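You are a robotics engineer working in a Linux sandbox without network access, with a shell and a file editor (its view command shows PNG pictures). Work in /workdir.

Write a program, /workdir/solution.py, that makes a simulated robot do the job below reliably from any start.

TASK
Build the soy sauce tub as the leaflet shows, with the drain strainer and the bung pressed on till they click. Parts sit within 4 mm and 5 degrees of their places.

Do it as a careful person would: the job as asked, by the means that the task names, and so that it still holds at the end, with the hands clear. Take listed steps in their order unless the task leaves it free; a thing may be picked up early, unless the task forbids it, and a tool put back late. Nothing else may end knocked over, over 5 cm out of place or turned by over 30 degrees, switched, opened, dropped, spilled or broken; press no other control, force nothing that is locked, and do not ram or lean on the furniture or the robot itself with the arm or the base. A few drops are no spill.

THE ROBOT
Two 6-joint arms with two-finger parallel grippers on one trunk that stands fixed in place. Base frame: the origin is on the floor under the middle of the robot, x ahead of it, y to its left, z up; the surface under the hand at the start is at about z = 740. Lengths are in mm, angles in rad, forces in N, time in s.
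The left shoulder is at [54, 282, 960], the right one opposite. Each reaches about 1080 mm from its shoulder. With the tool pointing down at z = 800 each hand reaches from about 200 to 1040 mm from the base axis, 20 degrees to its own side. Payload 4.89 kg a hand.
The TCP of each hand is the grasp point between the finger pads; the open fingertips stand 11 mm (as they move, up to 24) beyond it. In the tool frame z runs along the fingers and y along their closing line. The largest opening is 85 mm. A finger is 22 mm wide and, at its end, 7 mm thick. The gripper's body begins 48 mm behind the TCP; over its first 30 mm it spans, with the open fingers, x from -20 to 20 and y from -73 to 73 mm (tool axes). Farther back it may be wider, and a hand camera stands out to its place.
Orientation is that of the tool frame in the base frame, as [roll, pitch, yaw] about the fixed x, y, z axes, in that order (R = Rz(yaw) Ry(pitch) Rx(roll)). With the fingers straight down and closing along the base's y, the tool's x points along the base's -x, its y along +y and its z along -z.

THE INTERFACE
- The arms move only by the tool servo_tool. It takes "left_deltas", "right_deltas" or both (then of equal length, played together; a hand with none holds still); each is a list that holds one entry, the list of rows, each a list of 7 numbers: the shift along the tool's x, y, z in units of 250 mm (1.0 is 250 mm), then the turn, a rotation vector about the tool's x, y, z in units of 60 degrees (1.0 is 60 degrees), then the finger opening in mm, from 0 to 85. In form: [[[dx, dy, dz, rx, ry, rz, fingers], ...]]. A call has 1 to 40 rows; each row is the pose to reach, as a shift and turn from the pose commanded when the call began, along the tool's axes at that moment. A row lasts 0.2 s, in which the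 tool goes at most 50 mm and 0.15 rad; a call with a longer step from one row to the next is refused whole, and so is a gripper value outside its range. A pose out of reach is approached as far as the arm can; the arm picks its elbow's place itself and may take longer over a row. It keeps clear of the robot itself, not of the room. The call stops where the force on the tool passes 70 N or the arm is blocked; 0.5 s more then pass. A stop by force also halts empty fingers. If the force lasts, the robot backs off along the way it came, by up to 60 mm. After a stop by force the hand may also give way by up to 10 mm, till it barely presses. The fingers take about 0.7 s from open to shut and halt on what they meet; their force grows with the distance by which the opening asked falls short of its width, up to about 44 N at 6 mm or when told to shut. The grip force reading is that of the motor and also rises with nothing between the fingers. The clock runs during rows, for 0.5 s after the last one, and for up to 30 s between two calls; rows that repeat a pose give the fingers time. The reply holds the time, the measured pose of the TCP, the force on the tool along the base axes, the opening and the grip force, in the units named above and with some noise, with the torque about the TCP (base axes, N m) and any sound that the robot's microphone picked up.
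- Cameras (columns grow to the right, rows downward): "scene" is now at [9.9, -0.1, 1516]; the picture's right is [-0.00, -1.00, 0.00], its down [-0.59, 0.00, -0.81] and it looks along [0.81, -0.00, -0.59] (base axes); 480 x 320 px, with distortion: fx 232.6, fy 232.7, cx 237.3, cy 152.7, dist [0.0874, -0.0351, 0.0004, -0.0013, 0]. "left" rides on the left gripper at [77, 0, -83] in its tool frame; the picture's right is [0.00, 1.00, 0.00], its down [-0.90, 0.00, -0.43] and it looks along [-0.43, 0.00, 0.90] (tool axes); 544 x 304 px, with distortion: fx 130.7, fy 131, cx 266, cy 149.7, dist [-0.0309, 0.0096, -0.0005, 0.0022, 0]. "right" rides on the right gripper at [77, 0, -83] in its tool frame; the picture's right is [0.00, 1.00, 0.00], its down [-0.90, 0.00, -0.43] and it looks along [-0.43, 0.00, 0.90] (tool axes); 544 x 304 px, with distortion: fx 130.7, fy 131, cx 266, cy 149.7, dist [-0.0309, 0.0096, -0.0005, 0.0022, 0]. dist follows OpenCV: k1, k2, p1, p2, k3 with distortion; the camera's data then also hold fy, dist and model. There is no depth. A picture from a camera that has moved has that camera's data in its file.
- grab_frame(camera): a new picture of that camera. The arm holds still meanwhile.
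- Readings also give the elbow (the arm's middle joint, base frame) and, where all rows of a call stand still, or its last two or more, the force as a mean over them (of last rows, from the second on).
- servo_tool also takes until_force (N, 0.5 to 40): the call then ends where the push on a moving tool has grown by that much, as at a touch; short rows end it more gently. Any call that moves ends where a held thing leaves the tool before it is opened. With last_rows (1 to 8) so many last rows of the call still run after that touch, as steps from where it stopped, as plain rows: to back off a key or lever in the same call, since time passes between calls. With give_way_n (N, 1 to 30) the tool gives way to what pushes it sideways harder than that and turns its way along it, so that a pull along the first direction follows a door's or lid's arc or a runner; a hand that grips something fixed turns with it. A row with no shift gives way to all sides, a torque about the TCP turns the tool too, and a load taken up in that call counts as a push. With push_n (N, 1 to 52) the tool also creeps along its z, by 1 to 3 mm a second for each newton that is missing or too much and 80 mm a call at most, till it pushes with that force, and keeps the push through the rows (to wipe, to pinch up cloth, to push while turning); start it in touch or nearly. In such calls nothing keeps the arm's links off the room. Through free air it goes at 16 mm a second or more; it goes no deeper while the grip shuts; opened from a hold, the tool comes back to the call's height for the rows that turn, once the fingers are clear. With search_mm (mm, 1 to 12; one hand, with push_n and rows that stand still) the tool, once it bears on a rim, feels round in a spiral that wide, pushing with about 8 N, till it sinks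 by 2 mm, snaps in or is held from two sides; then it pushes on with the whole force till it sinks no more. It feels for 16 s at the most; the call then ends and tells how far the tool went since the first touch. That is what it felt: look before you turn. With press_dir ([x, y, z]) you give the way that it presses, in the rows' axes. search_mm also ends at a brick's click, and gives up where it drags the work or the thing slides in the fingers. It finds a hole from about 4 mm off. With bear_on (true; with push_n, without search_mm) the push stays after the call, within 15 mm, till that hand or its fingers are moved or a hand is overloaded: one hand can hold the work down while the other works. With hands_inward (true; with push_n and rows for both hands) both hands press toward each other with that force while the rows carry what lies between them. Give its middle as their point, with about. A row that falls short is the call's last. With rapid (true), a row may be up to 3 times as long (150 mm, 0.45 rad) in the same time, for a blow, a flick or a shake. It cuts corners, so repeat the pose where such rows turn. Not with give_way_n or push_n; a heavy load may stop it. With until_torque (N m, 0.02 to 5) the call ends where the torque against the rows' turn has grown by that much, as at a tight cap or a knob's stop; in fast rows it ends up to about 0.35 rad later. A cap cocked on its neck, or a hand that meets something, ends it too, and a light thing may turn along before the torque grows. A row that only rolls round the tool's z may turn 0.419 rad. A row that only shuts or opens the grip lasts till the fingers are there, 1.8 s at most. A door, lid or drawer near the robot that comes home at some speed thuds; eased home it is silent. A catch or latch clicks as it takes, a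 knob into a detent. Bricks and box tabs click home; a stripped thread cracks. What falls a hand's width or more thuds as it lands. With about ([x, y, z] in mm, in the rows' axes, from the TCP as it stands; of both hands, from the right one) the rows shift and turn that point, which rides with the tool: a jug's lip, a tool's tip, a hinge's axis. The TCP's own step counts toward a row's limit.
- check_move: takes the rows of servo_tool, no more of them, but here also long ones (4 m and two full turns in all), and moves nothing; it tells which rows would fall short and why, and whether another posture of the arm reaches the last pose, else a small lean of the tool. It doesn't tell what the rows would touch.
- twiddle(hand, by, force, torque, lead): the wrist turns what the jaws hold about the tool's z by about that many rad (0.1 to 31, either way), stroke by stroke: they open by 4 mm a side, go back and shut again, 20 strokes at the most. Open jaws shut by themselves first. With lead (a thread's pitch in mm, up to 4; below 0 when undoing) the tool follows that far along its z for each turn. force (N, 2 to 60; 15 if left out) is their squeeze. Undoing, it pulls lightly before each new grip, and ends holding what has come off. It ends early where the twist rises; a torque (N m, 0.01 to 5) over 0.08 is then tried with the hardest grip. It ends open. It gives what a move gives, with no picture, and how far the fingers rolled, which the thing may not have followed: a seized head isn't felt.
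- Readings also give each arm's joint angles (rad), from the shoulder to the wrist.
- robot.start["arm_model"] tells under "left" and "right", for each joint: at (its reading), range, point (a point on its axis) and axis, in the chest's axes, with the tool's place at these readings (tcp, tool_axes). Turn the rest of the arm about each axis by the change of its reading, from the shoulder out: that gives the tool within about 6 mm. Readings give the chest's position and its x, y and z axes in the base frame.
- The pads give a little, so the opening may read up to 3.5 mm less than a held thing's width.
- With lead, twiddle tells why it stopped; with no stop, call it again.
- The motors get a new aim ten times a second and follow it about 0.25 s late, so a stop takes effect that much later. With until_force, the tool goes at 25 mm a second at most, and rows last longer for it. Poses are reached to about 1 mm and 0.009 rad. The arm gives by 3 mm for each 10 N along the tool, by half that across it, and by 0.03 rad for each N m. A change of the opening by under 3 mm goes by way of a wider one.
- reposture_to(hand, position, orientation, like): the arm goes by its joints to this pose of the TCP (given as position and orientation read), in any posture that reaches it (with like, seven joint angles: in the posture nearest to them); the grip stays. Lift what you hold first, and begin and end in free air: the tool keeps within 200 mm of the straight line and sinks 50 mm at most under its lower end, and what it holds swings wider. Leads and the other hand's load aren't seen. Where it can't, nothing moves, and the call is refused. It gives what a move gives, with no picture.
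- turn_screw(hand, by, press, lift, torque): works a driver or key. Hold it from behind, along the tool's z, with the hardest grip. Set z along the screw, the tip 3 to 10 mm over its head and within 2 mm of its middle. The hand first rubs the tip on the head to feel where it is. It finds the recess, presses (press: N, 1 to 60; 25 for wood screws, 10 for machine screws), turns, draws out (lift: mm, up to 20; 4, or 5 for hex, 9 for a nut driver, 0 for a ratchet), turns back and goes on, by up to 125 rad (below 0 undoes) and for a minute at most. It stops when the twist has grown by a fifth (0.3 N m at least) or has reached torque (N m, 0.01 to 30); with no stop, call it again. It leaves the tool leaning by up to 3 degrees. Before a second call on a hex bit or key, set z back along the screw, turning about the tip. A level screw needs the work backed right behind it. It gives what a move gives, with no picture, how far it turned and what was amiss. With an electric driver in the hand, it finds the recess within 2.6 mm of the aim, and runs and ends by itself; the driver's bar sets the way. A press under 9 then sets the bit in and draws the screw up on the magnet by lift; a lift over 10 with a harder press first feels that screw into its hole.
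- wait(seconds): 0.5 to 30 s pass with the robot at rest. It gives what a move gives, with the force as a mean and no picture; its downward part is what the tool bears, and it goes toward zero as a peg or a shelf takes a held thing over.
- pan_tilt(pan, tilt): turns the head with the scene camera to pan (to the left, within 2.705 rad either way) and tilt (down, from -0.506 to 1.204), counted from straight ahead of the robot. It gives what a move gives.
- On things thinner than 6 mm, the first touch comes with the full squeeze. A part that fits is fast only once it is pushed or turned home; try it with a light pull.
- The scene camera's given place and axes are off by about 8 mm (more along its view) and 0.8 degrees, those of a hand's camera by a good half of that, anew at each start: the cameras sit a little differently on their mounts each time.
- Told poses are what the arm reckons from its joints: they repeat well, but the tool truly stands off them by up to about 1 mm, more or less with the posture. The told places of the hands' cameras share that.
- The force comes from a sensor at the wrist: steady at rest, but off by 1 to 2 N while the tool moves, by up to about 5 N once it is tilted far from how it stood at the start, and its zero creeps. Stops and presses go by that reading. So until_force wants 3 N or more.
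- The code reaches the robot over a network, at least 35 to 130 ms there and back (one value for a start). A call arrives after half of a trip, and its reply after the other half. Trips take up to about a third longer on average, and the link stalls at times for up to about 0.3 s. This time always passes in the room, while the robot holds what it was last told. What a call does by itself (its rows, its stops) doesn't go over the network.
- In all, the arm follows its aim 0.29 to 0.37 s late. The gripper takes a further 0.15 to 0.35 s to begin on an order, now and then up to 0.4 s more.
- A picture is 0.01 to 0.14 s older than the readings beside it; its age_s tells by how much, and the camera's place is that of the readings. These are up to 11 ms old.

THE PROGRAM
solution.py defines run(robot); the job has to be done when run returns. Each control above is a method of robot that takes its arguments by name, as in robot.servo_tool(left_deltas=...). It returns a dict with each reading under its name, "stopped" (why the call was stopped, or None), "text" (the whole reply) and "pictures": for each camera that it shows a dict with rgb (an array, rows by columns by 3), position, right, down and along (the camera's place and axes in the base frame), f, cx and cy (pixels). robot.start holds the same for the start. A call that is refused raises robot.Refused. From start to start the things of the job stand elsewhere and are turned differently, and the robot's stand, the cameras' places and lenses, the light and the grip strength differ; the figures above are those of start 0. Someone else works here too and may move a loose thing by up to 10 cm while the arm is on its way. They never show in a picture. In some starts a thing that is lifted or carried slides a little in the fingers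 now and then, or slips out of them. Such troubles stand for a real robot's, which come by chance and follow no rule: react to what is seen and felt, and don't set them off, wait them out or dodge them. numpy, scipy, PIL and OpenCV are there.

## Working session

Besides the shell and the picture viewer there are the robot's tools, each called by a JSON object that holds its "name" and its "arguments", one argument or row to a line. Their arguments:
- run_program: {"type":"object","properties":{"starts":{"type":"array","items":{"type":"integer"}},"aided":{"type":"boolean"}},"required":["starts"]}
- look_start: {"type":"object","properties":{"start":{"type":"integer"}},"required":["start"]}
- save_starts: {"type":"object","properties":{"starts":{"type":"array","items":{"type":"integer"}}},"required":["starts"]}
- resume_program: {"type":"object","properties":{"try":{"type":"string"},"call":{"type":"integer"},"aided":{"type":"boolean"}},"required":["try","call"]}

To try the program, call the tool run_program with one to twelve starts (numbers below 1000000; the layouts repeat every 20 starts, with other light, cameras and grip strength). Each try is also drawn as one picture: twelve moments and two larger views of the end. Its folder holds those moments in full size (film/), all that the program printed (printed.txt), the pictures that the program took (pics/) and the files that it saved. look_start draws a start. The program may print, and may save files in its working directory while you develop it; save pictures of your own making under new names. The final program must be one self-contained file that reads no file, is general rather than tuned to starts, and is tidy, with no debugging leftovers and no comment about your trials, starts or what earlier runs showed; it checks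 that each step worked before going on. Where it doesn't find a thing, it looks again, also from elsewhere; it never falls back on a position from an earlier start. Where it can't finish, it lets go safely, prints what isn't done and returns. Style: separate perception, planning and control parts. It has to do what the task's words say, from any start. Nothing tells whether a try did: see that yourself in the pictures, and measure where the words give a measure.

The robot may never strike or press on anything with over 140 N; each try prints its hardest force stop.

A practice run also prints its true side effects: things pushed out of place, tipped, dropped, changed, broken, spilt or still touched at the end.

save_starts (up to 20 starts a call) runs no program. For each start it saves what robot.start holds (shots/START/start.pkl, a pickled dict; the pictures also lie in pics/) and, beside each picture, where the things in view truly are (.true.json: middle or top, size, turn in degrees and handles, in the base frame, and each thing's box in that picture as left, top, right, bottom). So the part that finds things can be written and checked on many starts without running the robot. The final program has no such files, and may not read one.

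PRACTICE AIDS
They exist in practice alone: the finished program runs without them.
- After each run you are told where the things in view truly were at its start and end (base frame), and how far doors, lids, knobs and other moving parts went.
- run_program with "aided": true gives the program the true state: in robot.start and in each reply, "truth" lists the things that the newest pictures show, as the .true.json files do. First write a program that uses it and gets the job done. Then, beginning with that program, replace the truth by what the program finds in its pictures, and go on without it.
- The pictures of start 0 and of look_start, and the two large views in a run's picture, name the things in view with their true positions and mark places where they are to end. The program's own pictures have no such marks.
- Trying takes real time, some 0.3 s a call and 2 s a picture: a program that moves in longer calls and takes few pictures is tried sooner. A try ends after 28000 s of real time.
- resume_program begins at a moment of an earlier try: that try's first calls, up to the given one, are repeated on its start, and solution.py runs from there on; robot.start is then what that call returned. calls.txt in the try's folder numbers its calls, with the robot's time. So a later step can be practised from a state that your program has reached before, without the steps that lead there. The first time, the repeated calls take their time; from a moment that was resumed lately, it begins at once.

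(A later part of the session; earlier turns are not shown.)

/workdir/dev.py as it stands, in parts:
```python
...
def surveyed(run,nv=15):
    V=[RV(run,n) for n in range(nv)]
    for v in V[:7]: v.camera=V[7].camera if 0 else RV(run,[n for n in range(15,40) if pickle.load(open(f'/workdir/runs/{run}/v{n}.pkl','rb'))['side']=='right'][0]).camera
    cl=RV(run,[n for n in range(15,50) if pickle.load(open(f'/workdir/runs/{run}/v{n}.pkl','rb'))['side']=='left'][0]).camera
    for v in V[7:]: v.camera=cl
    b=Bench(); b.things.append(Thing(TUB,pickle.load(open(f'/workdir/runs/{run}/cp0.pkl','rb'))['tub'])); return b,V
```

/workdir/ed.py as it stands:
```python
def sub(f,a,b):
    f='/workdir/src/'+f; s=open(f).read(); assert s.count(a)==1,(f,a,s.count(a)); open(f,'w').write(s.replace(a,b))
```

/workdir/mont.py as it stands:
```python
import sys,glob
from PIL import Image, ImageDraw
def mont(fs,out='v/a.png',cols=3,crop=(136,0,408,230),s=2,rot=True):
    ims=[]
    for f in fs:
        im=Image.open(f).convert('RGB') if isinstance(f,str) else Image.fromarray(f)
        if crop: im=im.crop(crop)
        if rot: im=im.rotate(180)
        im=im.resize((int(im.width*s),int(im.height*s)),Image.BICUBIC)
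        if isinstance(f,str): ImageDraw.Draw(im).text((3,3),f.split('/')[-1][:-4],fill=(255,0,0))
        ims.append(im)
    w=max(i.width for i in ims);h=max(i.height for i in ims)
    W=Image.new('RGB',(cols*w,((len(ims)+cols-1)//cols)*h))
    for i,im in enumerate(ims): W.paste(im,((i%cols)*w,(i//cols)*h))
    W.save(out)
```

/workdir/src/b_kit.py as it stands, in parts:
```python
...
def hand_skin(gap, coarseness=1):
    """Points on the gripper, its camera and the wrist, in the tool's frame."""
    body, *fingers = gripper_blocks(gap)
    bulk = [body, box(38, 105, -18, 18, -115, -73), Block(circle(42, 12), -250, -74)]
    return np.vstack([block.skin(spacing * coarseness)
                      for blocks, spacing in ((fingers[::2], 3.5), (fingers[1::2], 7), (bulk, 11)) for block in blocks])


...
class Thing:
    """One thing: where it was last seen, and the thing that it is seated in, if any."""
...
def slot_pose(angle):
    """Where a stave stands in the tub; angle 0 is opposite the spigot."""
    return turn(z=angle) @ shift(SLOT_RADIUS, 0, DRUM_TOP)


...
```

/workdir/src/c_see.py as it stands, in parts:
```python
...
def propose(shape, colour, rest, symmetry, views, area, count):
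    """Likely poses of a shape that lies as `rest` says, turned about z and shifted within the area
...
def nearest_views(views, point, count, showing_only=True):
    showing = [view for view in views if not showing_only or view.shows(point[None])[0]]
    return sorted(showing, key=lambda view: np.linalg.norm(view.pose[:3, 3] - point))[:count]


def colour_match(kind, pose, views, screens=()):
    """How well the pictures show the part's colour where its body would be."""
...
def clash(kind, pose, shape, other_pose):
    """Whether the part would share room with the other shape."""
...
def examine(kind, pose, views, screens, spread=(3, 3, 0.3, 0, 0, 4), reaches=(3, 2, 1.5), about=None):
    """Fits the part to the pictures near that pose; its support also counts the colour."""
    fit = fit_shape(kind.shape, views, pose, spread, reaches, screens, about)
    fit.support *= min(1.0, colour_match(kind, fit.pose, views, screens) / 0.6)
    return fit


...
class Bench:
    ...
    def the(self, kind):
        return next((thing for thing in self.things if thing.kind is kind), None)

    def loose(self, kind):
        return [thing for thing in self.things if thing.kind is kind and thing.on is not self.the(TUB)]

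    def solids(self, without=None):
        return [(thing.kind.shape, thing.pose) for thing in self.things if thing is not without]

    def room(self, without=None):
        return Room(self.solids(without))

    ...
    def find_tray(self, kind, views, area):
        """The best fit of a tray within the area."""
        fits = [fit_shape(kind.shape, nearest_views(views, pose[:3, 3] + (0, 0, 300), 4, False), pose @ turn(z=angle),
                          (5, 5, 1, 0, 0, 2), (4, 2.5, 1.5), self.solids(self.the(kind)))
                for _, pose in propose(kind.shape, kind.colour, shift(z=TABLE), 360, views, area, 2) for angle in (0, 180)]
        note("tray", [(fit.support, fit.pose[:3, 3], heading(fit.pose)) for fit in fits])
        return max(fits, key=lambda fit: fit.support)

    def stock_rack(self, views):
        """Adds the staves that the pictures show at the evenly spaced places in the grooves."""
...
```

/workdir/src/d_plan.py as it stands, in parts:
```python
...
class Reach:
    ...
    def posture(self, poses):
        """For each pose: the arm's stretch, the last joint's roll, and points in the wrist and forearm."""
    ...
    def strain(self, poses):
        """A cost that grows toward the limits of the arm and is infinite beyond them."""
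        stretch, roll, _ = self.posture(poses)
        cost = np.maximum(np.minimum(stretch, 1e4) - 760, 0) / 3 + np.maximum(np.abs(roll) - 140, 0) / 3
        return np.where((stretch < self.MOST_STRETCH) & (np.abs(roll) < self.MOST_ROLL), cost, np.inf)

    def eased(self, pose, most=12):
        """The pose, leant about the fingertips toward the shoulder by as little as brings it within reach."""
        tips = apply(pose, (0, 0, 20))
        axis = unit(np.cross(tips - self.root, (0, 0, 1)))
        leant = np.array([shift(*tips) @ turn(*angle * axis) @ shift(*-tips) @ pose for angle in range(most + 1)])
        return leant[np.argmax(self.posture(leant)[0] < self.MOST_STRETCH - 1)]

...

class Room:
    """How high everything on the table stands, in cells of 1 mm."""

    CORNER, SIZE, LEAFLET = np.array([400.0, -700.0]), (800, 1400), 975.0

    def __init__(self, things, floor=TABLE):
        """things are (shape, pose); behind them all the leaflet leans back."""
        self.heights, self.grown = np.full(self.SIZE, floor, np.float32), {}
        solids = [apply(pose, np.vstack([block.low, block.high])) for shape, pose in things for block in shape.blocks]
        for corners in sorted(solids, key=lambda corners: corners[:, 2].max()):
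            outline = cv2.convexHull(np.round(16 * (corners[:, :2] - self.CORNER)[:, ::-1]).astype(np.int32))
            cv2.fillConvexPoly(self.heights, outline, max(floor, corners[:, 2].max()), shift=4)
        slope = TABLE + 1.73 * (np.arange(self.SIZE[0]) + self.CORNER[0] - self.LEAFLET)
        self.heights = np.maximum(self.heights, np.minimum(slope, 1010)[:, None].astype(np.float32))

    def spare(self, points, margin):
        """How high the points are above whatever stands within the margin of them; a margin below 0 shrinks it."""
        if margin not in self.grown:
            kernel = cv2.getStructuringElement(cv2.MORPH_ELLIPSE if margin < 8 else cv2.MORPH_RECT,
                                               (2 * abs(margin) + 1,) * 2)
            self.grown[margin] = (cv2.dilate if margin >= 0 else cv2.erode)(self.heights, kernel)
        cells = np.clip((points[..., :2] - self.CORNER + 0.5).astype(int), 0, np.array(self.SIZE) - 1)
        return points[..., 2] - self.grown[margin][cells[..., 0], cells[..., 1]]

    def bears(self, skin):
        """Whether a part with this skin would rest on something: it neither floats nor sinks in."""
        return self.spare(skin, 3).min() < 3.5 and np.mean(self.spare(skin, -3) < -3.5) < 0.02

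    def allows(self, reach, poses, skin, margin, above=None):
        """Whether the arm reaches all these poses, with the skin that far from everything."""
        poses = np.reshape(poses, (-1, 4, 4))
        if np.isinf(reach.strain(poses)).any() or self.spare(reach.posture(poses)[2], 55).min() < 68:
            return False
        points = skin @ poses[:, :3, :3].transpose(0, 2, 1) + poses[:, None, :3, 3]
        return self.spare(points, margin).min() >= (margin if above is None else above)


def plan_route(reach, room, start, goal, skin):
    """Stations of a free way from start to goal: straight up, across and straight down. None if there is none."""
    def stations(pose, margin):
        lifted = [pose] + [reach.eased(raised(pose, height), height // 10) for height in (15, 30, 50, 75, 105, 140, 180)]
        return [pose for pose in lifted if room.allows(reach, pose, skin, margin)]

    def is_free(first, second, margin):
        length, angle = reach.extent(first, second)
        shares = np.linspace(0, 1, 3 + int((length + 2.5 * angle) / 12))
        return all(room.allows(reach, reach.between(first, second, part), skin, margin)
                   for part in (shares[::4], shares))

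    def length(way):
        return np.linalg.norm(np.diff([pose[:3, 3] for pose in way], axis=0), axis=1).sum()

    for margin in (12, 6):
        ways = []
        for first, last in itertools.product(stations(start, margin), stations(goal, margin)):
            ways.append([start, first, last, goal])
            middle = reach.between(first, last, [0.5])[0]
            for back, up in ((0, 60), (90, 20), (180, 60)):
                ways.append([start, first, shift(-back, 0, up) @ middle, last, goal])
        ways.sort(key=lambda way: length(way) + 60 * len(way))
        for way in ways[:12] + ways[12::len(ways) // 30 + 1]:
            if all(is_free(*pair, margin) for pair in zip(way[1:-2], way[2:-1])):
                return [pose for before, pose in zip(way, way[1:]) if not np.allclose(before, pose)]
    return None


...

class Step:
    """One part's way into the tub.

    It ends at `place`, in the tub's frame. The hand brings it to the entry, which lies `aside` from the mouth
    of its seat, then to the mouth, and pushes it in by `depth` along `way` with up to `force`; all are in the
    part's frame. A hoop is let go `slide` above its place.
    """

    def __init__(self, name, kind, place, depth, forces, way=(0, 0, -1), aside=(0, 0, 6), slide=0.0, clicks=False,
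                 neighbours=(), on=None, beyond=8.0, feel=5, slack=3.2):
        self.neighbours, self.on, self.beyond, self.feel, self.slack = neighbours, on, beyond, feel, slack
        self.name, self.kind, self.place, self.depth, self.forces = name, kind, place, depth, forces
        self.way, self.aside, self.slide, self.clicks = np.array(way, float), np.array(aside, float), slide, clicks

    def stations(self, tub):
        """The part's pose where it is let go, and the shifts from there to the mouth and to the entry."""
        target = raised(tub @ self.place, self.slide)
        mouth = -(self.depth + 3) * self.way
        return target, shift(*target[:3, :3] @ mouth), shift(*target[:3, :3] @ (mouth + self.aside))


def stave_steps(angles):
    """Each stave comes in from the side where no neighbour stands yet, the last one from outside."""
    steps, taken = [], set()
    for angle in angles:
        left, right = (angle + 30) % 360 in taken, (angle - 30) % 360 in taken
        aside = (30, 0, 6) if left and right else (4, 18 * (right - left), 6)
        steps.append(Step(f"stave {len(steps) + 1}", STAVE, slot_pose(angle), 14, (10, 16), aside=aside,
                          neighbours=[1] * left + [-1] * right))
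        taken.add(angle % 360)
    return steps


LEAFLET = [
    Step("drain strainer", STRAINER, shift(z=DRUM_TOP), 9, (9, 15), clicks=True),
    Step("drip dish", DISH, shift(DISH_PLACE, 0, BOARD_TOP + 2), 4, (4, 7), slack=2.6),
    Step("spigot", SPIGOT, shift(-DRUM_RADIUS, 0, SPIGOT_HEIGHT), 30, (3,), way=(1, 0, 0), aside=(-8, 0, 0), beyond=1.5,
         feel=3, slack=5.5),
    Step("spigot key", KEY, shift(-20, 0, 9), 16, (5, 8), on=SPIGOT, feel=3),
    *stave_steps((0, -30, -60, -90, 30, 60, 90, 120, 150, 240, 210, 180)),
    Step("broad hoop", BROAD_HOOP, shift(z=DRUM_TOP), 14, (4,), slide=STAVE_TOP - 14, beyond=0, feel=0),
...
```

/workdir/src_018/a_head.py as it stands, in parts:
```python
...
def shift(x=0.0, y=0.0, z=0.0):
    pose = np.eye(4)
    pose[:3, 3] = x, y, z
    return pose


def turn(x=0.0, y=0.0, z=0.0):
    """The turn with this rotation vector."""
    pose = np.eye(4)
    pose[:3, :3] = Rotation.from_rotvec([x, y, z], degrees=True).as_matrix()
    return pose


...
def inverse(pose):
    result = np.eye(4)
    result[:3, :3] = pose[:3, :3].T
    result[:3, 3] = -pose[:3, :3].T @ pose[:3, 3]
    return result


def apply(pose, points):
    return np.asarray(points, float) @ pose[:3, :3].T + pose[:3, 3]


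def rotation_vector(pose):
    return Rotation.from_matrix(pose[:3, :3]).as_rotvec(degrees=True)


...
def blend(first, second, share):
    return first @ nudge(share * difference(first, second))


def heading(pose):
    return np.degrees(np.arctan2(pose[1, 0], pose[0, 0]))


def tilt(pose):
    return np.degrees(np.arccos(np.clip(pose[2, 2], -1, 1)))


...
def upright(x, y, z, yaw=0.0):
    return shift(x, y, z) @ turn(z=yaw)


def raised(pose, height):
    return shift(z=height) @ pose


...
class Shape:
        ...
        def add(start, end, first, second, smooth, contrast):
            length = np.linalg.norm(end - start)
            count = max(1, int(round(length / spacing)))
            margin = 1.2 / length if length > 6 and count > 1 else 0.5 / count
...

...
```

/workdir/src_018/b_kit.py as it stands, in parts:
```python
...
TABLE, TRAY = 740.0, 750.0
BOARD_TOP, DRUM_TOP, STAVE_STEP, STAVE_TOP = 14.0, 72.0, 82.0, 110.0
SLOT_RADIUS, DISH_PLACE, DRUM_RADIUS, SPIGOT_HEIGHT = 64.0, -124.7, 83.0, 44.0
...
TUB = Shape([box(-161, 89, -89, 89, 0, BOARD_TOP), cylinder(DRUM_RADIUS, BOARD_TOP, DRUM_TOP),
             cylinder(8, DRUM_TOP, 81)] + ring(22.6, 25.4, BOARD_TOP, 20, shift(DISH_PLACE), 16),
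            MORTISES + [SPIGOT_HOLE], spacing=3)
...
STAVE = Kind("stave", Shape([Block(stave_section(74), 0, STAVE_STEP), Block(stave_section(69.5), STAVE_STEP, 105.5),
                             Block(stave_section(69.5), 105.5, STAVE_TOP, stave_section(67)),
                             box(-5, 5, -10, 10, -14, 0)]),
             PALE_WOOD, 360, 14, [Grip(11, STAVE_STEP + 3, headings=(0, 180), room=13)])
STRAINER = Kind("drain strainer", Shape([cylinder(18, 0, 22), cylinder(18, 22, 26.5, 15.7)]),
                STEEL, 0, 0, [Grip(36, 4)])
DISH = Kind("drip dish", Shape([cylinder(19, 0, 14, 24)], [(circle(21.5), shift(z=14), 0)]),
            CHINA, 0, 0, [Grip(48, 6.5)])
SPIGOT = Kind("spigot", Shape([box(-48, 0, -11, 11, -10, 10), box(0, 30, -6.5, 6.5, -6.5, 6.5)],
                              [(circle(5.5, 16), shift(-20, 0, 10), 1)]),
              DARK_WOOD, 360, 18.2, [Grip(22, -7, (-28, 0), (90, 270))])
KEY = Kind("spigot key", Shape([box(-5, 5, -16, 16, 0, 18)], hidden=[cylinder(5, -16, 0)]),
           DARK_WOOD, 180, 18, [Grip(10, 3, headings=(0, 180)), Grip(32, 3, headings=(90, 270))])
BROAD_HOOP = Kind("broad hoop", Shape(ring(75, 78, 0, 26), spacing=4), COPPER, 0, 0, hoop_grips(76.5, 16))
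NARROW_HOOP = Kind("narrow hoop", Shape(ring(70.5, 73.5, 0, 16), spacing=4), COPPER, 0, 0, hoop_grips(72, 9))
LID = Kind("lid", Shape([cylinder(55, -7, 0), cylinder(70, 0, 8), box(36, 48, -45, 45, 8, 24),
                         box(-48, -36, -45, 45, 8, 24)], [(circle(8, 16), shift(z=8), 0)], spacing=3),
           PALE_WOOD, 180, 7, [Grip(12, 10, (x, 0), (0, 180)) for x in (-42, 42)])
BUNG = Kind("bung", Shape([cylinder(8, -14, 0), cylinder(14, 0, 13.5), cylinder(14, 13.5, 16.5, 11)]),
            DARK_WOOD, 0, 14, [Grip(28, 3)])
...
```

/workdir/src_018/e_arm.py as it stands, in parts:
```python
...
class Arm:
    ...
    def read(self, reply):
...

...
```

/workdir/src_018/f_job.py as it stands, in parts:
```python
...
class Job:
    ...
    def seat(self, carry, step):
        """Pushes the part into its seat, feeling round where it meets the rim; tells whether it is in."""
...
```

```bash
cd /workdir; cat > /tmp/t2.py <<'EOF'
exec(open('/workdir/dev.py').read())
LOG=[]; note=lambda *a:LOG.append(a)
for st in (1,8):
    b,V=surveyed(f'018_start{st}')
    for k,area in ((STAVE_TRAY,(700,900,120,400)),(HOOP_TRAY,(700,900,-500,-200))):
        print([(round(s,2),p[:2,3].round(),round(heading(p))) for s,p in propose(k.shape,k.colour,shift(z=TABLE),360,V,area,6)])
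        f=b.find_tray(k,V,area); b.things.append(Thing(k,f.pose))
    b.stock_rack(V); kind=LID; solids=b.solids(); room=b.room()
    for s,pose in propose(kind.shape, kind.colour, raised(kind.laid_out, TRAY), kind.symmetry, V, b.AREA, 3):
        near = nearest_views(V, apply(pose, kind.middle), 6)
        fit = examine(kind, pose, near[:3], solids)
        print(st,round(s,2),pose[:3,3],colour_match(kind,pose,near,solids),[clash(kind,pose,*s) for s in solids[:3]],fit.support,room.bears(apply(fit.pose,kind.skin)),room.spare(apply(fit.pose,kind.skin),3).min(),np.mean(room.spare(apply(fit.pose,kind.skin),-3)<-3.5))
EOF
python3 /tmp/t2.py; cat fake.py; cat x/lib.py | head -40; cat lg.sh build.sh
```

```text
[(np.float64(0.5), array([755., 235.]), 0), (np.float64(0.45), array([788., 235.]), 0), (np.float64(0.41), array([734., 235.]), 180), (np.float64(0.4), array([815., 235.]), 180), (np.float64(0.34), array([836., 235.]), 180), (np.float64(0.27), array([872., 211.]), 157)]
[(np.float64(0.92), array([ 790., -323.]), 0), (np.float64(0.65), array([ 757., -323.]), 0), (np.float64(0.53), array([ 727., -323.]), 0), (np.float64(0.52), array([ 769., -305.]), 90), (np.float64(0.49), array([ 790., -488.]), 0), (np.float64(0.48), array([ 787., -365.]), 0)]
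1 1.1 [699.83 295.33 757.  ] 0.93136346 [False, False, False] 0.6889097744360902 True 1.0093042646284403 0.0
1 0.56 [ 696.5  -260.54  757.  ] 0.10680174 [False, False, True] 0.08048406557249387 True 0.11117517223317464 0.0
1 0.55 [ 703.16 -268.87  757.  ] 0.1104735 [False, False, True] 0.07361727654096001 True -0.553587213103242 0.0
[(np.float64(0.49), array([755., 229.]), 2), (np.float64(0.44), array([773., 229.]), 2), (np.float64(0.4), array([731., 226.]), -178), (np.float64(0.4), array([815., 229.]), -178), (np.float64(0.27), array([728., 268.]), -23), (np.float64(0.26), array([869., 205.]), 157)]
[(np.float64(0.86), array([ 787., -326.]), 0), (np.float64(0.62), array([ 748., -326.]), 0), (np.float64(0.52), array([ 838., -326.]), 0), (np.float64(0.5), array([ 862., -326.]), 179), (np.float64(0.46), array([ 787., -491.]), 0), (np.float64(0.45), array([ 787., -365.]), 0)]
8 1.1 [696.5 287.  757. ] 0.9078959 [False, True, False] 0.7056117755289788 True 0.18886275115391982 0.0
8 0.56 [ 701.49 -268.87  757.  ] 0.09489233 [False, False, True] 0.07413276393761796 True -0.5943761435524948 0.0
8 0.51 [ 869.58 -265.54  757.  ] 0.098819956 [False, False, True] 0.08408737582061927 True -0.6174048726330739 0.0
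"""kinematic stand-in for the robot: checks row limits and counts time"""
import pickle,numpy as np
from scipy.spatial.transform import Rotation as Ro
class Fake:
    class Refused(Exception): pass
    def __init__(s,st):
        s.start=pickle.load(open(f'/workdir/shots/{st}/start.pkl','rb')); s.rep=dict(s.start); s.t=0
    def servo_tool(s,**k):
        for side in ('left','right'):
            if side+'_deltas' not in k: continue
            rows=np.array(k[side+'_deltas'][0]); assert 1<=len(rows)<=40
            P=np.vstack([np.zeros(3),rows[:,:3]*250]); Q=Ro.from_rotvec(np.vstack([np.zeros(3),rows[:,3:6]*np.pi/3]))
            assert np.linalg.norm(np.diff(P,axis=0),axis=1).max()<=50,'step'; assert (Q[:-1].inv()*Q[1:]).magnitude().max()<=.15,('turn',(Q[:-1].inv()*Q[1:]).magnitude().max())
            R=Ro.from_euler('xyz',s.rep[side+'_orientation']); s.rep[side+'_position']=list(s.rep[side+'_position']+R.apply(P[-1])); s.rep[side+'_orientation']=list((R*Q[-1]).as_euler('xyz'))
            s.rep[side+'_finger_gap']=rows[-1,6]
        s.t+=.2*len(rows)+.6; s.rep['time_s']=s.t; return dict(s.rep)
    def grab_frame(s,camera): return s.start

import pickle
np.set_printoptions(precision=2,suppress=True,linewidth=170)
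DOWN=turn(y=180)
def keep(arm,name):
    pic=arm.robot.grab_frame(camera=arm.side)['pictures'][arm.side]; pic['side']=arm.side; pic['gap']=arm.gap; pic['tool']=arm.pose
    pickle.dump(pic,open(name+'.pkl','wb'))
def extra(arm):
    return ' | '.join(l for l in arm.reply['text'].split('\n') if not l.startswith(('left_','right_','time_s','chest','head','truth','left j','right j','stopped')))[:400]
def say(arm,name,ref=None):
    d=arm.pose[:3,3]-(ref if ref is not None else arm.aim)[:3,3]
    print(name,'t%.0f'%arm.reply['time_s'],'d',d,'f',arm.force,'gap',arm.gap,(arm.reply['stopped'] or '')[:60],extra(arm))

def oracle(tub=upright(860.1,-33.15,740,-5.15)):
    T=[Thing(STRAINER,upright(903.7,-413.3,750)),Thing(DISH,upright(738,135,750)),Thing(SPIGOT,upright(788.3,-381.3,768.4,90)),Thing(KEY,upright(688.5,-409.9,768)),
       Thing(BROAD_HOOP,upright(871,-263,750)),Thing(NARROW_HOOP,upright(701,-263,750)),Thing(LID,upright(698.6,294.8,757)),Thing(BUNG,upright(663,165,764))]
    T+=[Thing(STAVE,upright(x,115+48*k,764)) for x in (818,913) for k in range(6)]
    return tub,T
def room_of(tub,T,without=None): return Room([(TUB,tub)]+[(t.kind.shape,t.pose) for t in T if t is not without])
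ORDER=[0,-30,-60,-90,30,60,90,120,150,240,210,180]
def steps():
    S=[(STRAINER,shift(z=72),(0,0,16)),(DISH,shift(DISH_PLACE,0,14),(0,0,12)),(SPIGOT,shift(-83,0,44),(-38,0,0)),(KEY,shift(-103,0,54),(0,0,24))]
    done=set()
    for a in ORDER:
        l,r=(a+30)%360 in done,(a-30)%360 in done
        S.append((STAVE,slot_pose(a),(30,0,17) if l and r else (3,-16,17) if l else (3,16,17) if r else (0,0,20))); done.add(a%360)
    return S+[(BROAD_HOOP,shift(z=182-14),(0,0,22)),(NARROW_HOOP,shift(z=182-6),(0,0,14)),(LID,shift(z=182),(0,0,15)),(BUNG,shift(z=190),(0,0,22))]
def choose(arms,tub,T,kind,target,off):
    target=tub@target; entry=shift(*(target[:3,:3]@np.array(off,float)))
    C=[c for t in T if t.kind is kind and not t.built_in for c in [plan_carry(arms,room_of(tub,T,t),t,target,entry)] if c]
    return (min(C,key=lambda c:c.cost) if C else None),entry
#!/bin/bash
# lg.sh run from-pattern [lines]
grep -v "^found\|^front\|^checkpoint" /workdir/runs/$1/log.txt | sed -n "/${2:-== }/,\$p" | sed -E 's/ +/ /g; s/\[ /[/g; s/ \]/]/g' | cut -c1-${W:-330} | head -${3:-50}
#!/bin/bash
cd /workdir; cat src/[a-y]_*.py ${1:-src/z_run.py} > solution.py; python -m py_compile solution.py && wc -l solution.py
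```

```bash
cd /workdir; python3 - <<'EOF'
import re,glob,collections
D=collections.defaultdict(list)
for f in sorted(glob.glob('runs/018_start*/log.txt')):
    name=None
    for l in open(f):
        if l.startswith('=='): name=re.sub(r' (left|right).*','',l[3:].strip()); name='stave' if 'stave' in name else name
        if l.startswith('after'):
            D[name].append([float(x) for x in re.findall(r'-?\d+\.\d*',l)])
import numpy as np
np.set_printoptions(precision=2,suppress=True,linewidth=170)
for k,v in D.items():
    v=np.array(v); print(k,len(v),'sup',np.percentile(v[:,0],[0,10,50]),'mean',v[:,1:].mean(0),'max',np.abs(v[:,1:]).max(0))
EOF
W=200 ./lg.sh 018_start1 "== broad" 48
```

```text
drain strainer 8 sup [0.66 0.69 0.76] mean [-0.1   0.04 -0.25  0.9   1.19  0.04] max [0.3 0.3 0.9 1.4 1.6 0.2]
drip dish 8 sup [0.83 0.85 0.89] mean [-0.18  0.22  1.07 -0.21 -0.54  0.01] max [2.1 0.6 1.5 0.5 1.1 0.1]
spigot 8 sup [0.9  0.91 0.92] mean [-1.7  -0.19 -0.1   0.08 -0.85  0.26] max [2.8 0.5 0.4 0.4 1.4 0.5]
spigot key 8 sup [0.55 0.6  0.71] mean [-0.52 -0.26 -0.14  0.21 -0.23 -0.06] max [1.  1.3 0.7 0.4 1.1 0.3]
stave 92 sup [0.64 0.75 0.83] mean [-0.17  0.01  0.56 -0.06  0.33 -0.16] max [1.4 1.2 2.3 1.1 1.6 2.2]
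broad hoop 6 sup [0.25 0.51 0.81] mean [-0.57 -0.15 -0.07  0.07 -0.33  0.02] max [1.6 0.9 1.  0.6 1.  0.1]
narrow hoop 5 sup [0.34 0.49 0.79] mean [-0.62 -0.1   0.46 -0.1  -0.42 -0.04] max [0.9 0.9 1.2 0.5 0.8 0.2]
lid 5 sup [0.2  0.38 0.67] mean [ 0.5  -0.32  0.54 -0.04 -1.12  0.26] max [1.5 1.  1.6 1.4 1.5 1. ]
bung 4 sup [0.27 0.44 0.88] mean [-0.15 -0.23  1.65 -0.2  -0.1   0.  ] max [0.3 0.6 2.7 0.4 0.4 0. ]
== broad hoop right [871. -262.9] 0.00 246.90
 view 63 481.70
before pick 0.18 [-0.6 0.3 0.1 0. 0. -0.9]
 view 64 484.30
 view 65 486.10
== broad hoop right [871.7 -306.5] 0.00 486.10
 view 66 488.80
before pick 0.73 [-0.1 -0.3 -0.1 0. 0. -0.6]
gripped 3.90 [-0.7 -0.3 -0.1] [0.1 -0.1 0.4]
 torque [-5. -5. -3.]
lifted True 19.01 [0.2 0. -2.1] [-13. 7. -5.]
 view 67 499.20
in hand 0.43 0.58 [-0.1 -0.4 -0.1 -0.2 0.5 0.2]
SLID? 0.55 [-1.4 -1.3 -3.7 -1.2 0.8 0.1]
SLID? 0.73 [-0.6 -0.9 -5.8 -1.5 -0.4 -0.2]
tub 0.88 [-1. -0. -0.1 -0.1 -0.1 0.1]
mouth 0 [0.5 -0.6 -0.7] [0.1 0.1 -1.6]
push 4 1.04 [-0. -0.9 1.] [0.2 0.3 -1.7]
push 4 -0.56 [-0.1 -0.8 -0.6] [0.3 -0.1 -1.7]
 view 68 506.90
tub 0.82 [0.2 0.1 -0. 0. -0. -0.1]
after 0.76 [-0.3 0.6 -0.4 -0. -0.5 -0.]
 truth broad hoop [-0.8 -0.6 0.] 1.72 [156.0, 156.0, 26.0] tub [-1. 0.5 0.]
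== narrow hoop right [700.8 -263.2] 0.00 506.90
 view 69 509.80
before pick 0.73 [0.2 0.7 0.4 0. 0. 0.2]
gripped 4.50 [0.3 0.4 0.2] [0.1 -0.3 0.9]
 torque [-2. -11. -1.]
lifted True 18.71 [-0.2 -0.2 -1.2] [-3. 5. -4.]
 view 70 520.20
in hand 0.55 0.52 [-0.6 -0.6 -0.3 0. -0.6 0.3]
SLID? 0.76 [-0.4 -0.3 -5.4 -1.6 1.1 -0.]
tub 0.85 [0.1 -0.3 0. 0. -0. -0.1]
mouth 0 [0. -0.1 0.5] [0.1 0.1 -0.6]
push 4 -0.25 [0.2 -0.2 -0.3] [0. 0.2 -0.6]
 view 71 526.40
tub 0.88 [-0.1 0.1 -0.4 0. -0.1 0.1]
after 0.84 [-0.6 -0.9 1.2 0.3 -0.6 -0.1]
 truth narrow hoop [-1. -1. 0.4] 0.74 [147.0, 147.0, 16.0] tub [-0.9 0.7 0.4]
== lid left [700.5 295.5] 15.00 478.60
 view 72 533.30
before pick 0.61 [0.7 -0.8 -0.8 0. 0. 1.]
gripped 12.00 [0.4 0.7 -0.7] [0.7 0.2 0.9]
 torque [-1. 14. -4.]
lifted True 19.09 [1. 0.2 -0.9] [-4. 19. -5.]
 view 73 543.90
in hand 0.68 0.74 [1. 0.1 1.1 -1.5 -0.5 0.4]
tub 0.71 [0.4 0.2 0. 0.1 -0. 0.2]
```

```bash
cd /workdir; python3 - <<'EOF'
s=open('src/d_plan.py').read()
a=s.index('class Room:'); b=s.index('def plan_route(')
room='''class Room:
    """How high everything on the table stands, in cells of 1 mm."""

    CORNER, SIZE, LEAFLET = np.array([400.0, -700.0]), np.array([800, 1400]), 975.0

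    def __init__(self, things, floor=TABLE):
        """things are (shape, pose); behind them all the leaflet leans back."""
        slope = TABLE + 1.73 * (np.arange(self.SIZE[0]) + self.CORNER[0] - self.LEAFLET)
        self.heights = np.repeat(np.clip(slope, floor, 1010).astype(np.float32)[:, None], self.SIZE[1], 1)
        self.grown = {}
        for shape, pose in things:
            for block in shape.blocks:
                self._add(block, shift(*-self.CORNER) @ pose)

    def _add(self, block, pose):
        corners, normals = apply(pose, np.vstack([block.low, block.high])), block.normals @ pose[:3, :3].T
        low, high = np.clip([corners[:, :2].min(0), corners[:, :2].max(0) + 2], 0, self.SIZE - 1).astype(int)
        patch = self.heights[low[0]:high[0] + 1, low[1]:high[1] + 1]
        outline = cv2.convexHull(np.round(16 * (corners[:, :2] - low)[:, ::-1]).astype(np.int32))
        covered = cv2.fillConvexPoly(np.zeros(patch.shape, np.uint8), outline, 1, shift=4) > 0
        x, y = (np.arange(low[k], high[k] + 1) - pose[k, 3] for k in (0, 1))
        upward = normals[:, 2] > 0.2
        tops = [(offset - normal[0] * x[:, None] - normal[1] * y) / normal[2]
                for normal, offset in zip(normals[upward], block.offsets[upward])]
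        np.maximum(patch, pose[2, 3] + np.min(tops, 0), out=patch, where=covered, casting="unsafe")

    def spare(self, points, margin):
        """How high the points are above whatever stands within the margin of them; a margin below 0 shrinks it."""
        if margin not in self.grown:
            kernel = cv2.getStructuringElement(cv2.MORPH_ELLIPSE if margin < 8 else cv2.MORPH_RECT,
                                               (2 * abs(margin) + 1,) * 2)
            self.grown[margin] = (cv2.dilate if margin >= 0 else cv2.erode)(self.heights, kernel)
        cells = np.clip((points[..., :2] - self.CORNER + 0.5).astype(int), 0, self.SIZE - 1)
        return points[..., 2] - self.grown[margin][cells[..., 0], cells[..., 1]]

    def bears(self, skin):
        """Whether a part with this skin would rest on something: it neither floats nor sinks in."""
        return self.spare(skin, 3).min() < 3.5 and np.mean(self.spare(skin, -3) < -3.5) < 0.02

    def clear(self, poses, skin, margin, above=1):
        """For each pose, whether the skin stays that far above all that stands within the margin of it."""
        poses = np.reshape(poses, (-1, 4, 4))
        return np.concatenate([self.spare(apply_all(some, skin), margin).min(1, initial=np.inf) >= above
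                               for some in np.array_split(poses, 1 + len(poses) // 100)])

    def allows(self, reach, poses, skin, margin, above=None):
        """Whether the arm reaches all these poses, with the skin that far from everything."""
        poses = np.reshape(poses, (-1, 4, 4))
        return (np.isfinite(reach.strain(poses)).all() and self.spare(reach.posture(poses)[2], 55).min() >= 68
                and self.clear(poses, skin, margin, margin if above is None else above).all())


'''
c=s.index('class Step:')
rest='''class Step:
    """One part's way into a seat.

    It ends at one of the places, which are in the frame of the thing of the kind `on`. The hand brings the part
    to the entry, which lies `aside` from the mouth of the seat, then to the mouth, and pushes it in by `depth`
    along `way`, with one of the forces after the other. Where it meets the rim, the hand feels round with the
    force `feel`. The part is in once the hand is within `slack` of its place; the hand may go on `beyond` that.
    A hoop is let go `slide` above its place. neighbours are the sides of a stave on which others stand.
    """

    def __init__(self, name, kind, on, places, depth, forces, way=(0, 0, -1), aside=(0, 0, 6), feel=5, slack=3.2,
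                 beyond=8.0, slide=0.0, clicks=False, neighbours=()):
        self.name, self.kind, self.on, self.depth, self.forces = name, kind, on, depth, forces
        self.places = np.array([place @ turn(z=angle) for place in places for angle in range(0, 360, kind.symmetry or 15)])
        self.way, self.aside, self.feel, self.slack = np.array(way, float), np.array(aside, float), feel, slack
        self.beyond, self.slide, self.clicks, self.neighbours = beyond, slide, clicks, neighbours

    def base(self, bench):
        return bench.the(self.on).pose if self.on else np.eye(4)

    def stations(self, bench, places):
        """The poses above those places at the entry, at the mouth and where the hand lets go."""
        end = np.array([0, 0, self.slide])
        mouth = end - (self.depth + 3) * self.way
        return [self.base(bench) @ shift(*offset) @ places for offset in (mouth + self.aside, mouth, end)]


def stave_steps(angles):
    """Each stave comes in from the side where no neighbour stands yet, the last one from outside."""
    steps, taken = [], set()
    for angle in angles:
        left, right = (angle + 30) % 360 in taken, (angle - 30) % 360 in taken
        aside = apply(turn(z=angle), (30, 0, 6) if left and right else (4, 18 * (right - left), 6))
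        steps.append(Step(f"stave {len(steps) + 1}", STAVE, TUB, [slot_pose(angle)], 14, (10, 16), aside=aside, slack=4,
                          neighbours=[1] * left + [-1] * right))
        taken.add(angle % 360)
    return steps


def hoop_step(kind, seat, overlap):
    """A hoop comes in high, since it may droop, and is let go once it is round the staves' tops by the overlap."""
    return Step(kind.name, kind, TUB, [shift(z=DRUM_TOP + seat)], overlap, (4,), aside=(0, 0, 40), feel=0, beyond=0,
                slide=STAVE_TOP - seat - overlap)


LEAFLET = [
    Step("drain strainer", STRAINER, TUB, [shift(z=DRUM_TOP)], 9, (9, 15), clicks=True),
    Step("drip dish", DISH, TUB, [shift(DISH_PLACE, 0, BOARD_TOP + 2)], 4, (4, 7), slack=2.6),
    Step("spigot", SPIGOT, TUB, [shift(-DRUM_RADIUS, 0, SPIGOT_HEIGHT)], 30, (3,), (1, 0, 0), (-8, 0, 0), 3, 5.5, 1.5),
    Step("spigot key", KEY, SPIGOT, [shift(-20, 0, 9)], 16, (5, 8), feel=3),
    *stave_steps((0, -30, -60, -90, 30, 60, 90, 120, 150, 240, 210, 180)),
    hoop_step(BROAD_HOOP, 0, 7),
    hoop_step(NARROW_HOOP, STAVE_STEP, 4),
    Step("lid", LID, TUB, [shift(z=DRUM_TOP + STAVE_TOP)], 7, (5, 8)),
    Step("bung", BUNG, LID, [shift(z=8)], 14, (9, 15), clicks=True),
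]


def stages(kind):
    """Steps that set a fallen part down to be gripped anew, the most useful first."""
    spots = [upright(x, y, TABLE, yaw) for x in (690, 790) for y in (-555, 455) for yaw in range(0, 360, 45)]
    steps = [Step("the table", kind, None, [spot @ rest for spot in spots], 0, (4,), aside=(0, 0, 10), feel=0, slack=6)
             for rest in kind.rests]
    if kind is STAVE:
        places = [upright(x, y, GROOVE_TOP, yaw) for x in GROOVES for y in range(-120, 121, 12) for yaw in (0, 180)]
        steps.insert(0, Step("a groove", kind, STAVE_TRAY, places, 14, (6, 9), slack=4))
    return steps


class Carry:
    """A plan for one part: the arm, its grip with the tool's pose in the part's frame, and the step's place."""

    def __init__(self, arm, thing, grip, tool, step, place):
        self.arm, self.thing, self.grip, self.tool, self.step, self.place = arm, thing, grip, tool, step, place

    def stations(self, bench):
        return self.step.stations(bench, self.place @ self.tool)

    def skin(self):
        """The hand with the part, and for a hoop also where it would be if it drooped."""
        kind = self.thing.kind
        part = apply(inverse(self.tool), kind.skin)
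        drooped = [apply(droop(part.mean(0), 18), part)] if kind in HOOPS else []
        return np.vstack([hand_skin(self.grip.width), part, *drooped])

    def hover(self):
        """The pose from which the part is looked at, with the fingertips just above it."""
        pick = self.thing.pose @ self.tool
        lowest = apply(pick, hand_skin(self.grip.opening))[:, 2].min()
        return self.arm.reach.eased(raised(pick, apply(self.thing.pose, self.thing.kind.skin)[:, 2].max() + 14 - lowest))


MARGINS = ((5, 0), (2, 4), (1, 10))


def posture_costs(reach, poses, cleared):
    """The cost of standing at these poses and of the way from there to the cleared ones."""
    lean = np.degrees(np.arccos(np.clip(-poses[:, 2, 2], -1, 1)))
    return np.where(lean < 76, lean / 4, np.inf) + reach.strain(poses) + reach.strain(cleared)


def pick_costs(arm, thing, grip, rooms=None):
    """What each of the grip's tool poses costs at the thing. rooms are the room with the thing and without it."""
    picks = thing.pose @ grip.tools
    costs = grip.costs + posture_costs(arm.reach, picks, shift(z=45) @ picks)
    costs += np.abs(arm.reach.posture(picks)[1] - arm.reach.posture(arm.aim[None])[1]) / 40
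    costs += 0.1 * max(0, -arm.reach.sign * thing.pose[1, 3])
    if rooms:
        unsettled = np.flatnonzero(np.isfinite(costs))
        unsettled = unsettled[rooms[0].clear(picks[unsettled], hand_skin(grip.opening), 1)]
        skin, penalties = np.vstack([hand_skin(grip.opening), hand_skin(grip.width)]), np.full(len(costs), np.inf)
        for margin, penalty in MARGINS:
            clear = rooms[1].clear(picks[unsettled], skin, margin)
            penalties[unsettled[clear]], unsettled = penalty, unsettled[~clear]
        costs += penalties
    return costs


def carry_options(arm, bench, thing, grip, step, costs):
    """The ways in which the arm reaches one of the step's places with that grip, cheapest first: their costs,
    the tool's poses in the part's frame and the places. costs are those of the picks."""
    tools, costs = grip.tools[np.isfinite(costs)], costs[np.isfinite(costs)]
    entries, _, ends = (poses.reshape(-1, 4, 4) for poses in step.stations(bench, step.places[:, None] @ tools))
    rolls = np.tile(arm.reach.posture(thing.pose @ tools)[1], len(step.places)) - arm.reach.posture(ends)[1]
    costs = np.tile(costs, len(step.places)) + posture_costs(arm.reach, ends, entries) + np.abs(rolls) / 40
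    order = np.argsort(costs)[:np.isfinite(costs).sum()]
    return costs[order], tools[order % max(len(tools), 1)], step.places[order // max(len(tools), 1)]


def burdens(arms, bench, staves, later_steps):
    """For each of the staves: the least that the later steps cost with the others, if it is used now."""
    def least_cost(arm, stave, step):
        costs, tools, _ = carry_options(arm, bench, stave, *STAVE.grips, step, pick_costs(arm, stave, *STAVE.grips))
        return costs[np.all(np.outer(tools[:, 1, 2], step.neighbours) > -0.2, 1)].min(initial=300)

    costs = np.array([[min(least_cost(arm, stave, step) for arm in arms) for step in later_steps] for stave in staves])
    others = [np.delete(costs, index, 0) for index in range(len(staves))]
    return [table[linear_sum_assignment(table)].sum() for table in others]


def plan_carry(arms, bench, things, step, grips, later_steps=(), leads_on=lambda pose: True):
    """The easiest carry of one of the things to a place of the step, with the hand clear of everything on the
    way. leads_on tells whether the job can go on with the part at that place."""
    room, room_without, trials = bench.room(), functools.lru_cache(2)(bench.room), []
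    at_place = room_without(things[0]) if len(things) == 1 else room
    for thing, burden in zip(things, burdens(arms, bench, things, later_steps)):
        for arm, grip in itertools.product(arms, grips):
            costs, tools, places = carry_options(arm, bench, thing, grip, step,
                                                 pick_costs(arm, thing, grip, (room, room_without(thing))))
            ends = step.stations(bench, places[:4000] @ tools[:4000])[2]
            for k in np.flatnonzero(at_place.clear(ends, hand_skin(grip.release, 4), 1))[:1500 // len(grips)]:
                carry = Carry(arm, thing, grip, tools[k], step, places[k])
                trials += [(costs[k] + 2 * penalty + burden, margin, carry) for margin, penalty in MARGINS]
    refused, dead_ends = set(), []
    for _, margin, carry in sorted(trials, key=lambda trial: trial[0]):
        reach, grip, (entry, mouth, end) = carry.arm.reach, carry.grip, carry.stations(bench)
        part = end @ inverse(carry.tool)
        if (carry in refused or any(step.kind.is_alike(part, pose) for pose in dead_ends)
                or not at_place.allows(reach, end, hand_skin(grip.release), margin, 1)
                or not at_place.allows(reach, [mouth, blend(mouth, entry, 0.5), entry], hand_skin(grip.width), margin, 1)
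                or step not in LEAFLET and not at_place.clear(mouth @ inverse(carry.tool), step.kind.skin, 6).all()):
            continue
        if (Room([(step.kind.shape, part)]).clear(end, hand_skin(grip.release), 1).all()
                and plan_route(reach, room_without(carry.thing), carry.thing.pose @ carry.tool, entry, carry.skin())
                and plan_route(reach, room, carry.arm.aim, carry.hover(), hand_skin(grip.opening))):
            if leads_on(part):
                return carry
            dead_ends.append(part)
        refused.add(carry)
        if len(refused) > 30 or len(dead_ends) > 5:
            break
    return None


def plan_rescue(arms, bench, thing, step, ways_round):
    """The first carry of the few that bring a fallen part to its step's place, by way of some of those stages."""
    carry = plan_carry(arms, bench, [thing], step, thing.kind.all_grips)
    for index, stage in enumerate(ways_round):
        carry = carry or plan_carry(
            arms, bench, [thing], stage, thing.kind.all_grips,
            leads_on=lambda pose: plan_rescue(arms, bench, Thing(thing.kind, pose), step, ways_round[:index]))
    return carry


def plan_step(arms, bench, step, later_steps):
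    """The next carry toward the step. A fallen part comes first, as it may be in the way of the others."""
    things = bench.loose(step.kind)
    standing = [thing for thing in things if tilt(thing.pose) < 3]
    fallen = [thing for thing in things if thing not in standing]
    plans = itertools.chain(
        (plan_rescue(arms, bench, thing, step, stages(step.kind)) for thing in fallen),
        (plan_carry(arms, bench, standing, step, step.kind.grips, later_steps) for _ in standing[:1]),
        (plan_rescue(arms, bench, thing, step, stages(step.kind)[:1]) for thing in standing))
    return next(filter(None, plans), None)
'''
open('src/d_plan.py','w').write(s[:a]+room+s[b:c]+rest)
from ed import sub
sub('src/a_head.py','''def rotation_vector(pose):''','''def apply_all(poses, points):
    return points @ poses[:, :3, :3].transpose(0, 2, 1) + poses[:, None, :3, 3]


def rotation_vector(pose):''')
EOF
cat ed.py
```

```text
def sub(f,a,b):
    f='/workdir/src/'+f; s=open(f).read(); assert s.count(a)==1,(f,a,s.count(a)); open(f,'w').write(s.replace(a,b))Traceback (most recent call last):
  File "<stdin>", line 254, in <module>
  File "/workdir/ed.py", line 2, in sub
    f='/workdir/src/'+f; s=open(f).read(); assert s.count(a)==1,(f,a,s.count(a)); open(f,'w').write(s.replace(a,b))
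                           ~~~~^^^
FileNotFoundError: [Errno 2] No such file or directory: '/workdir/src/src/a_head.py'
```

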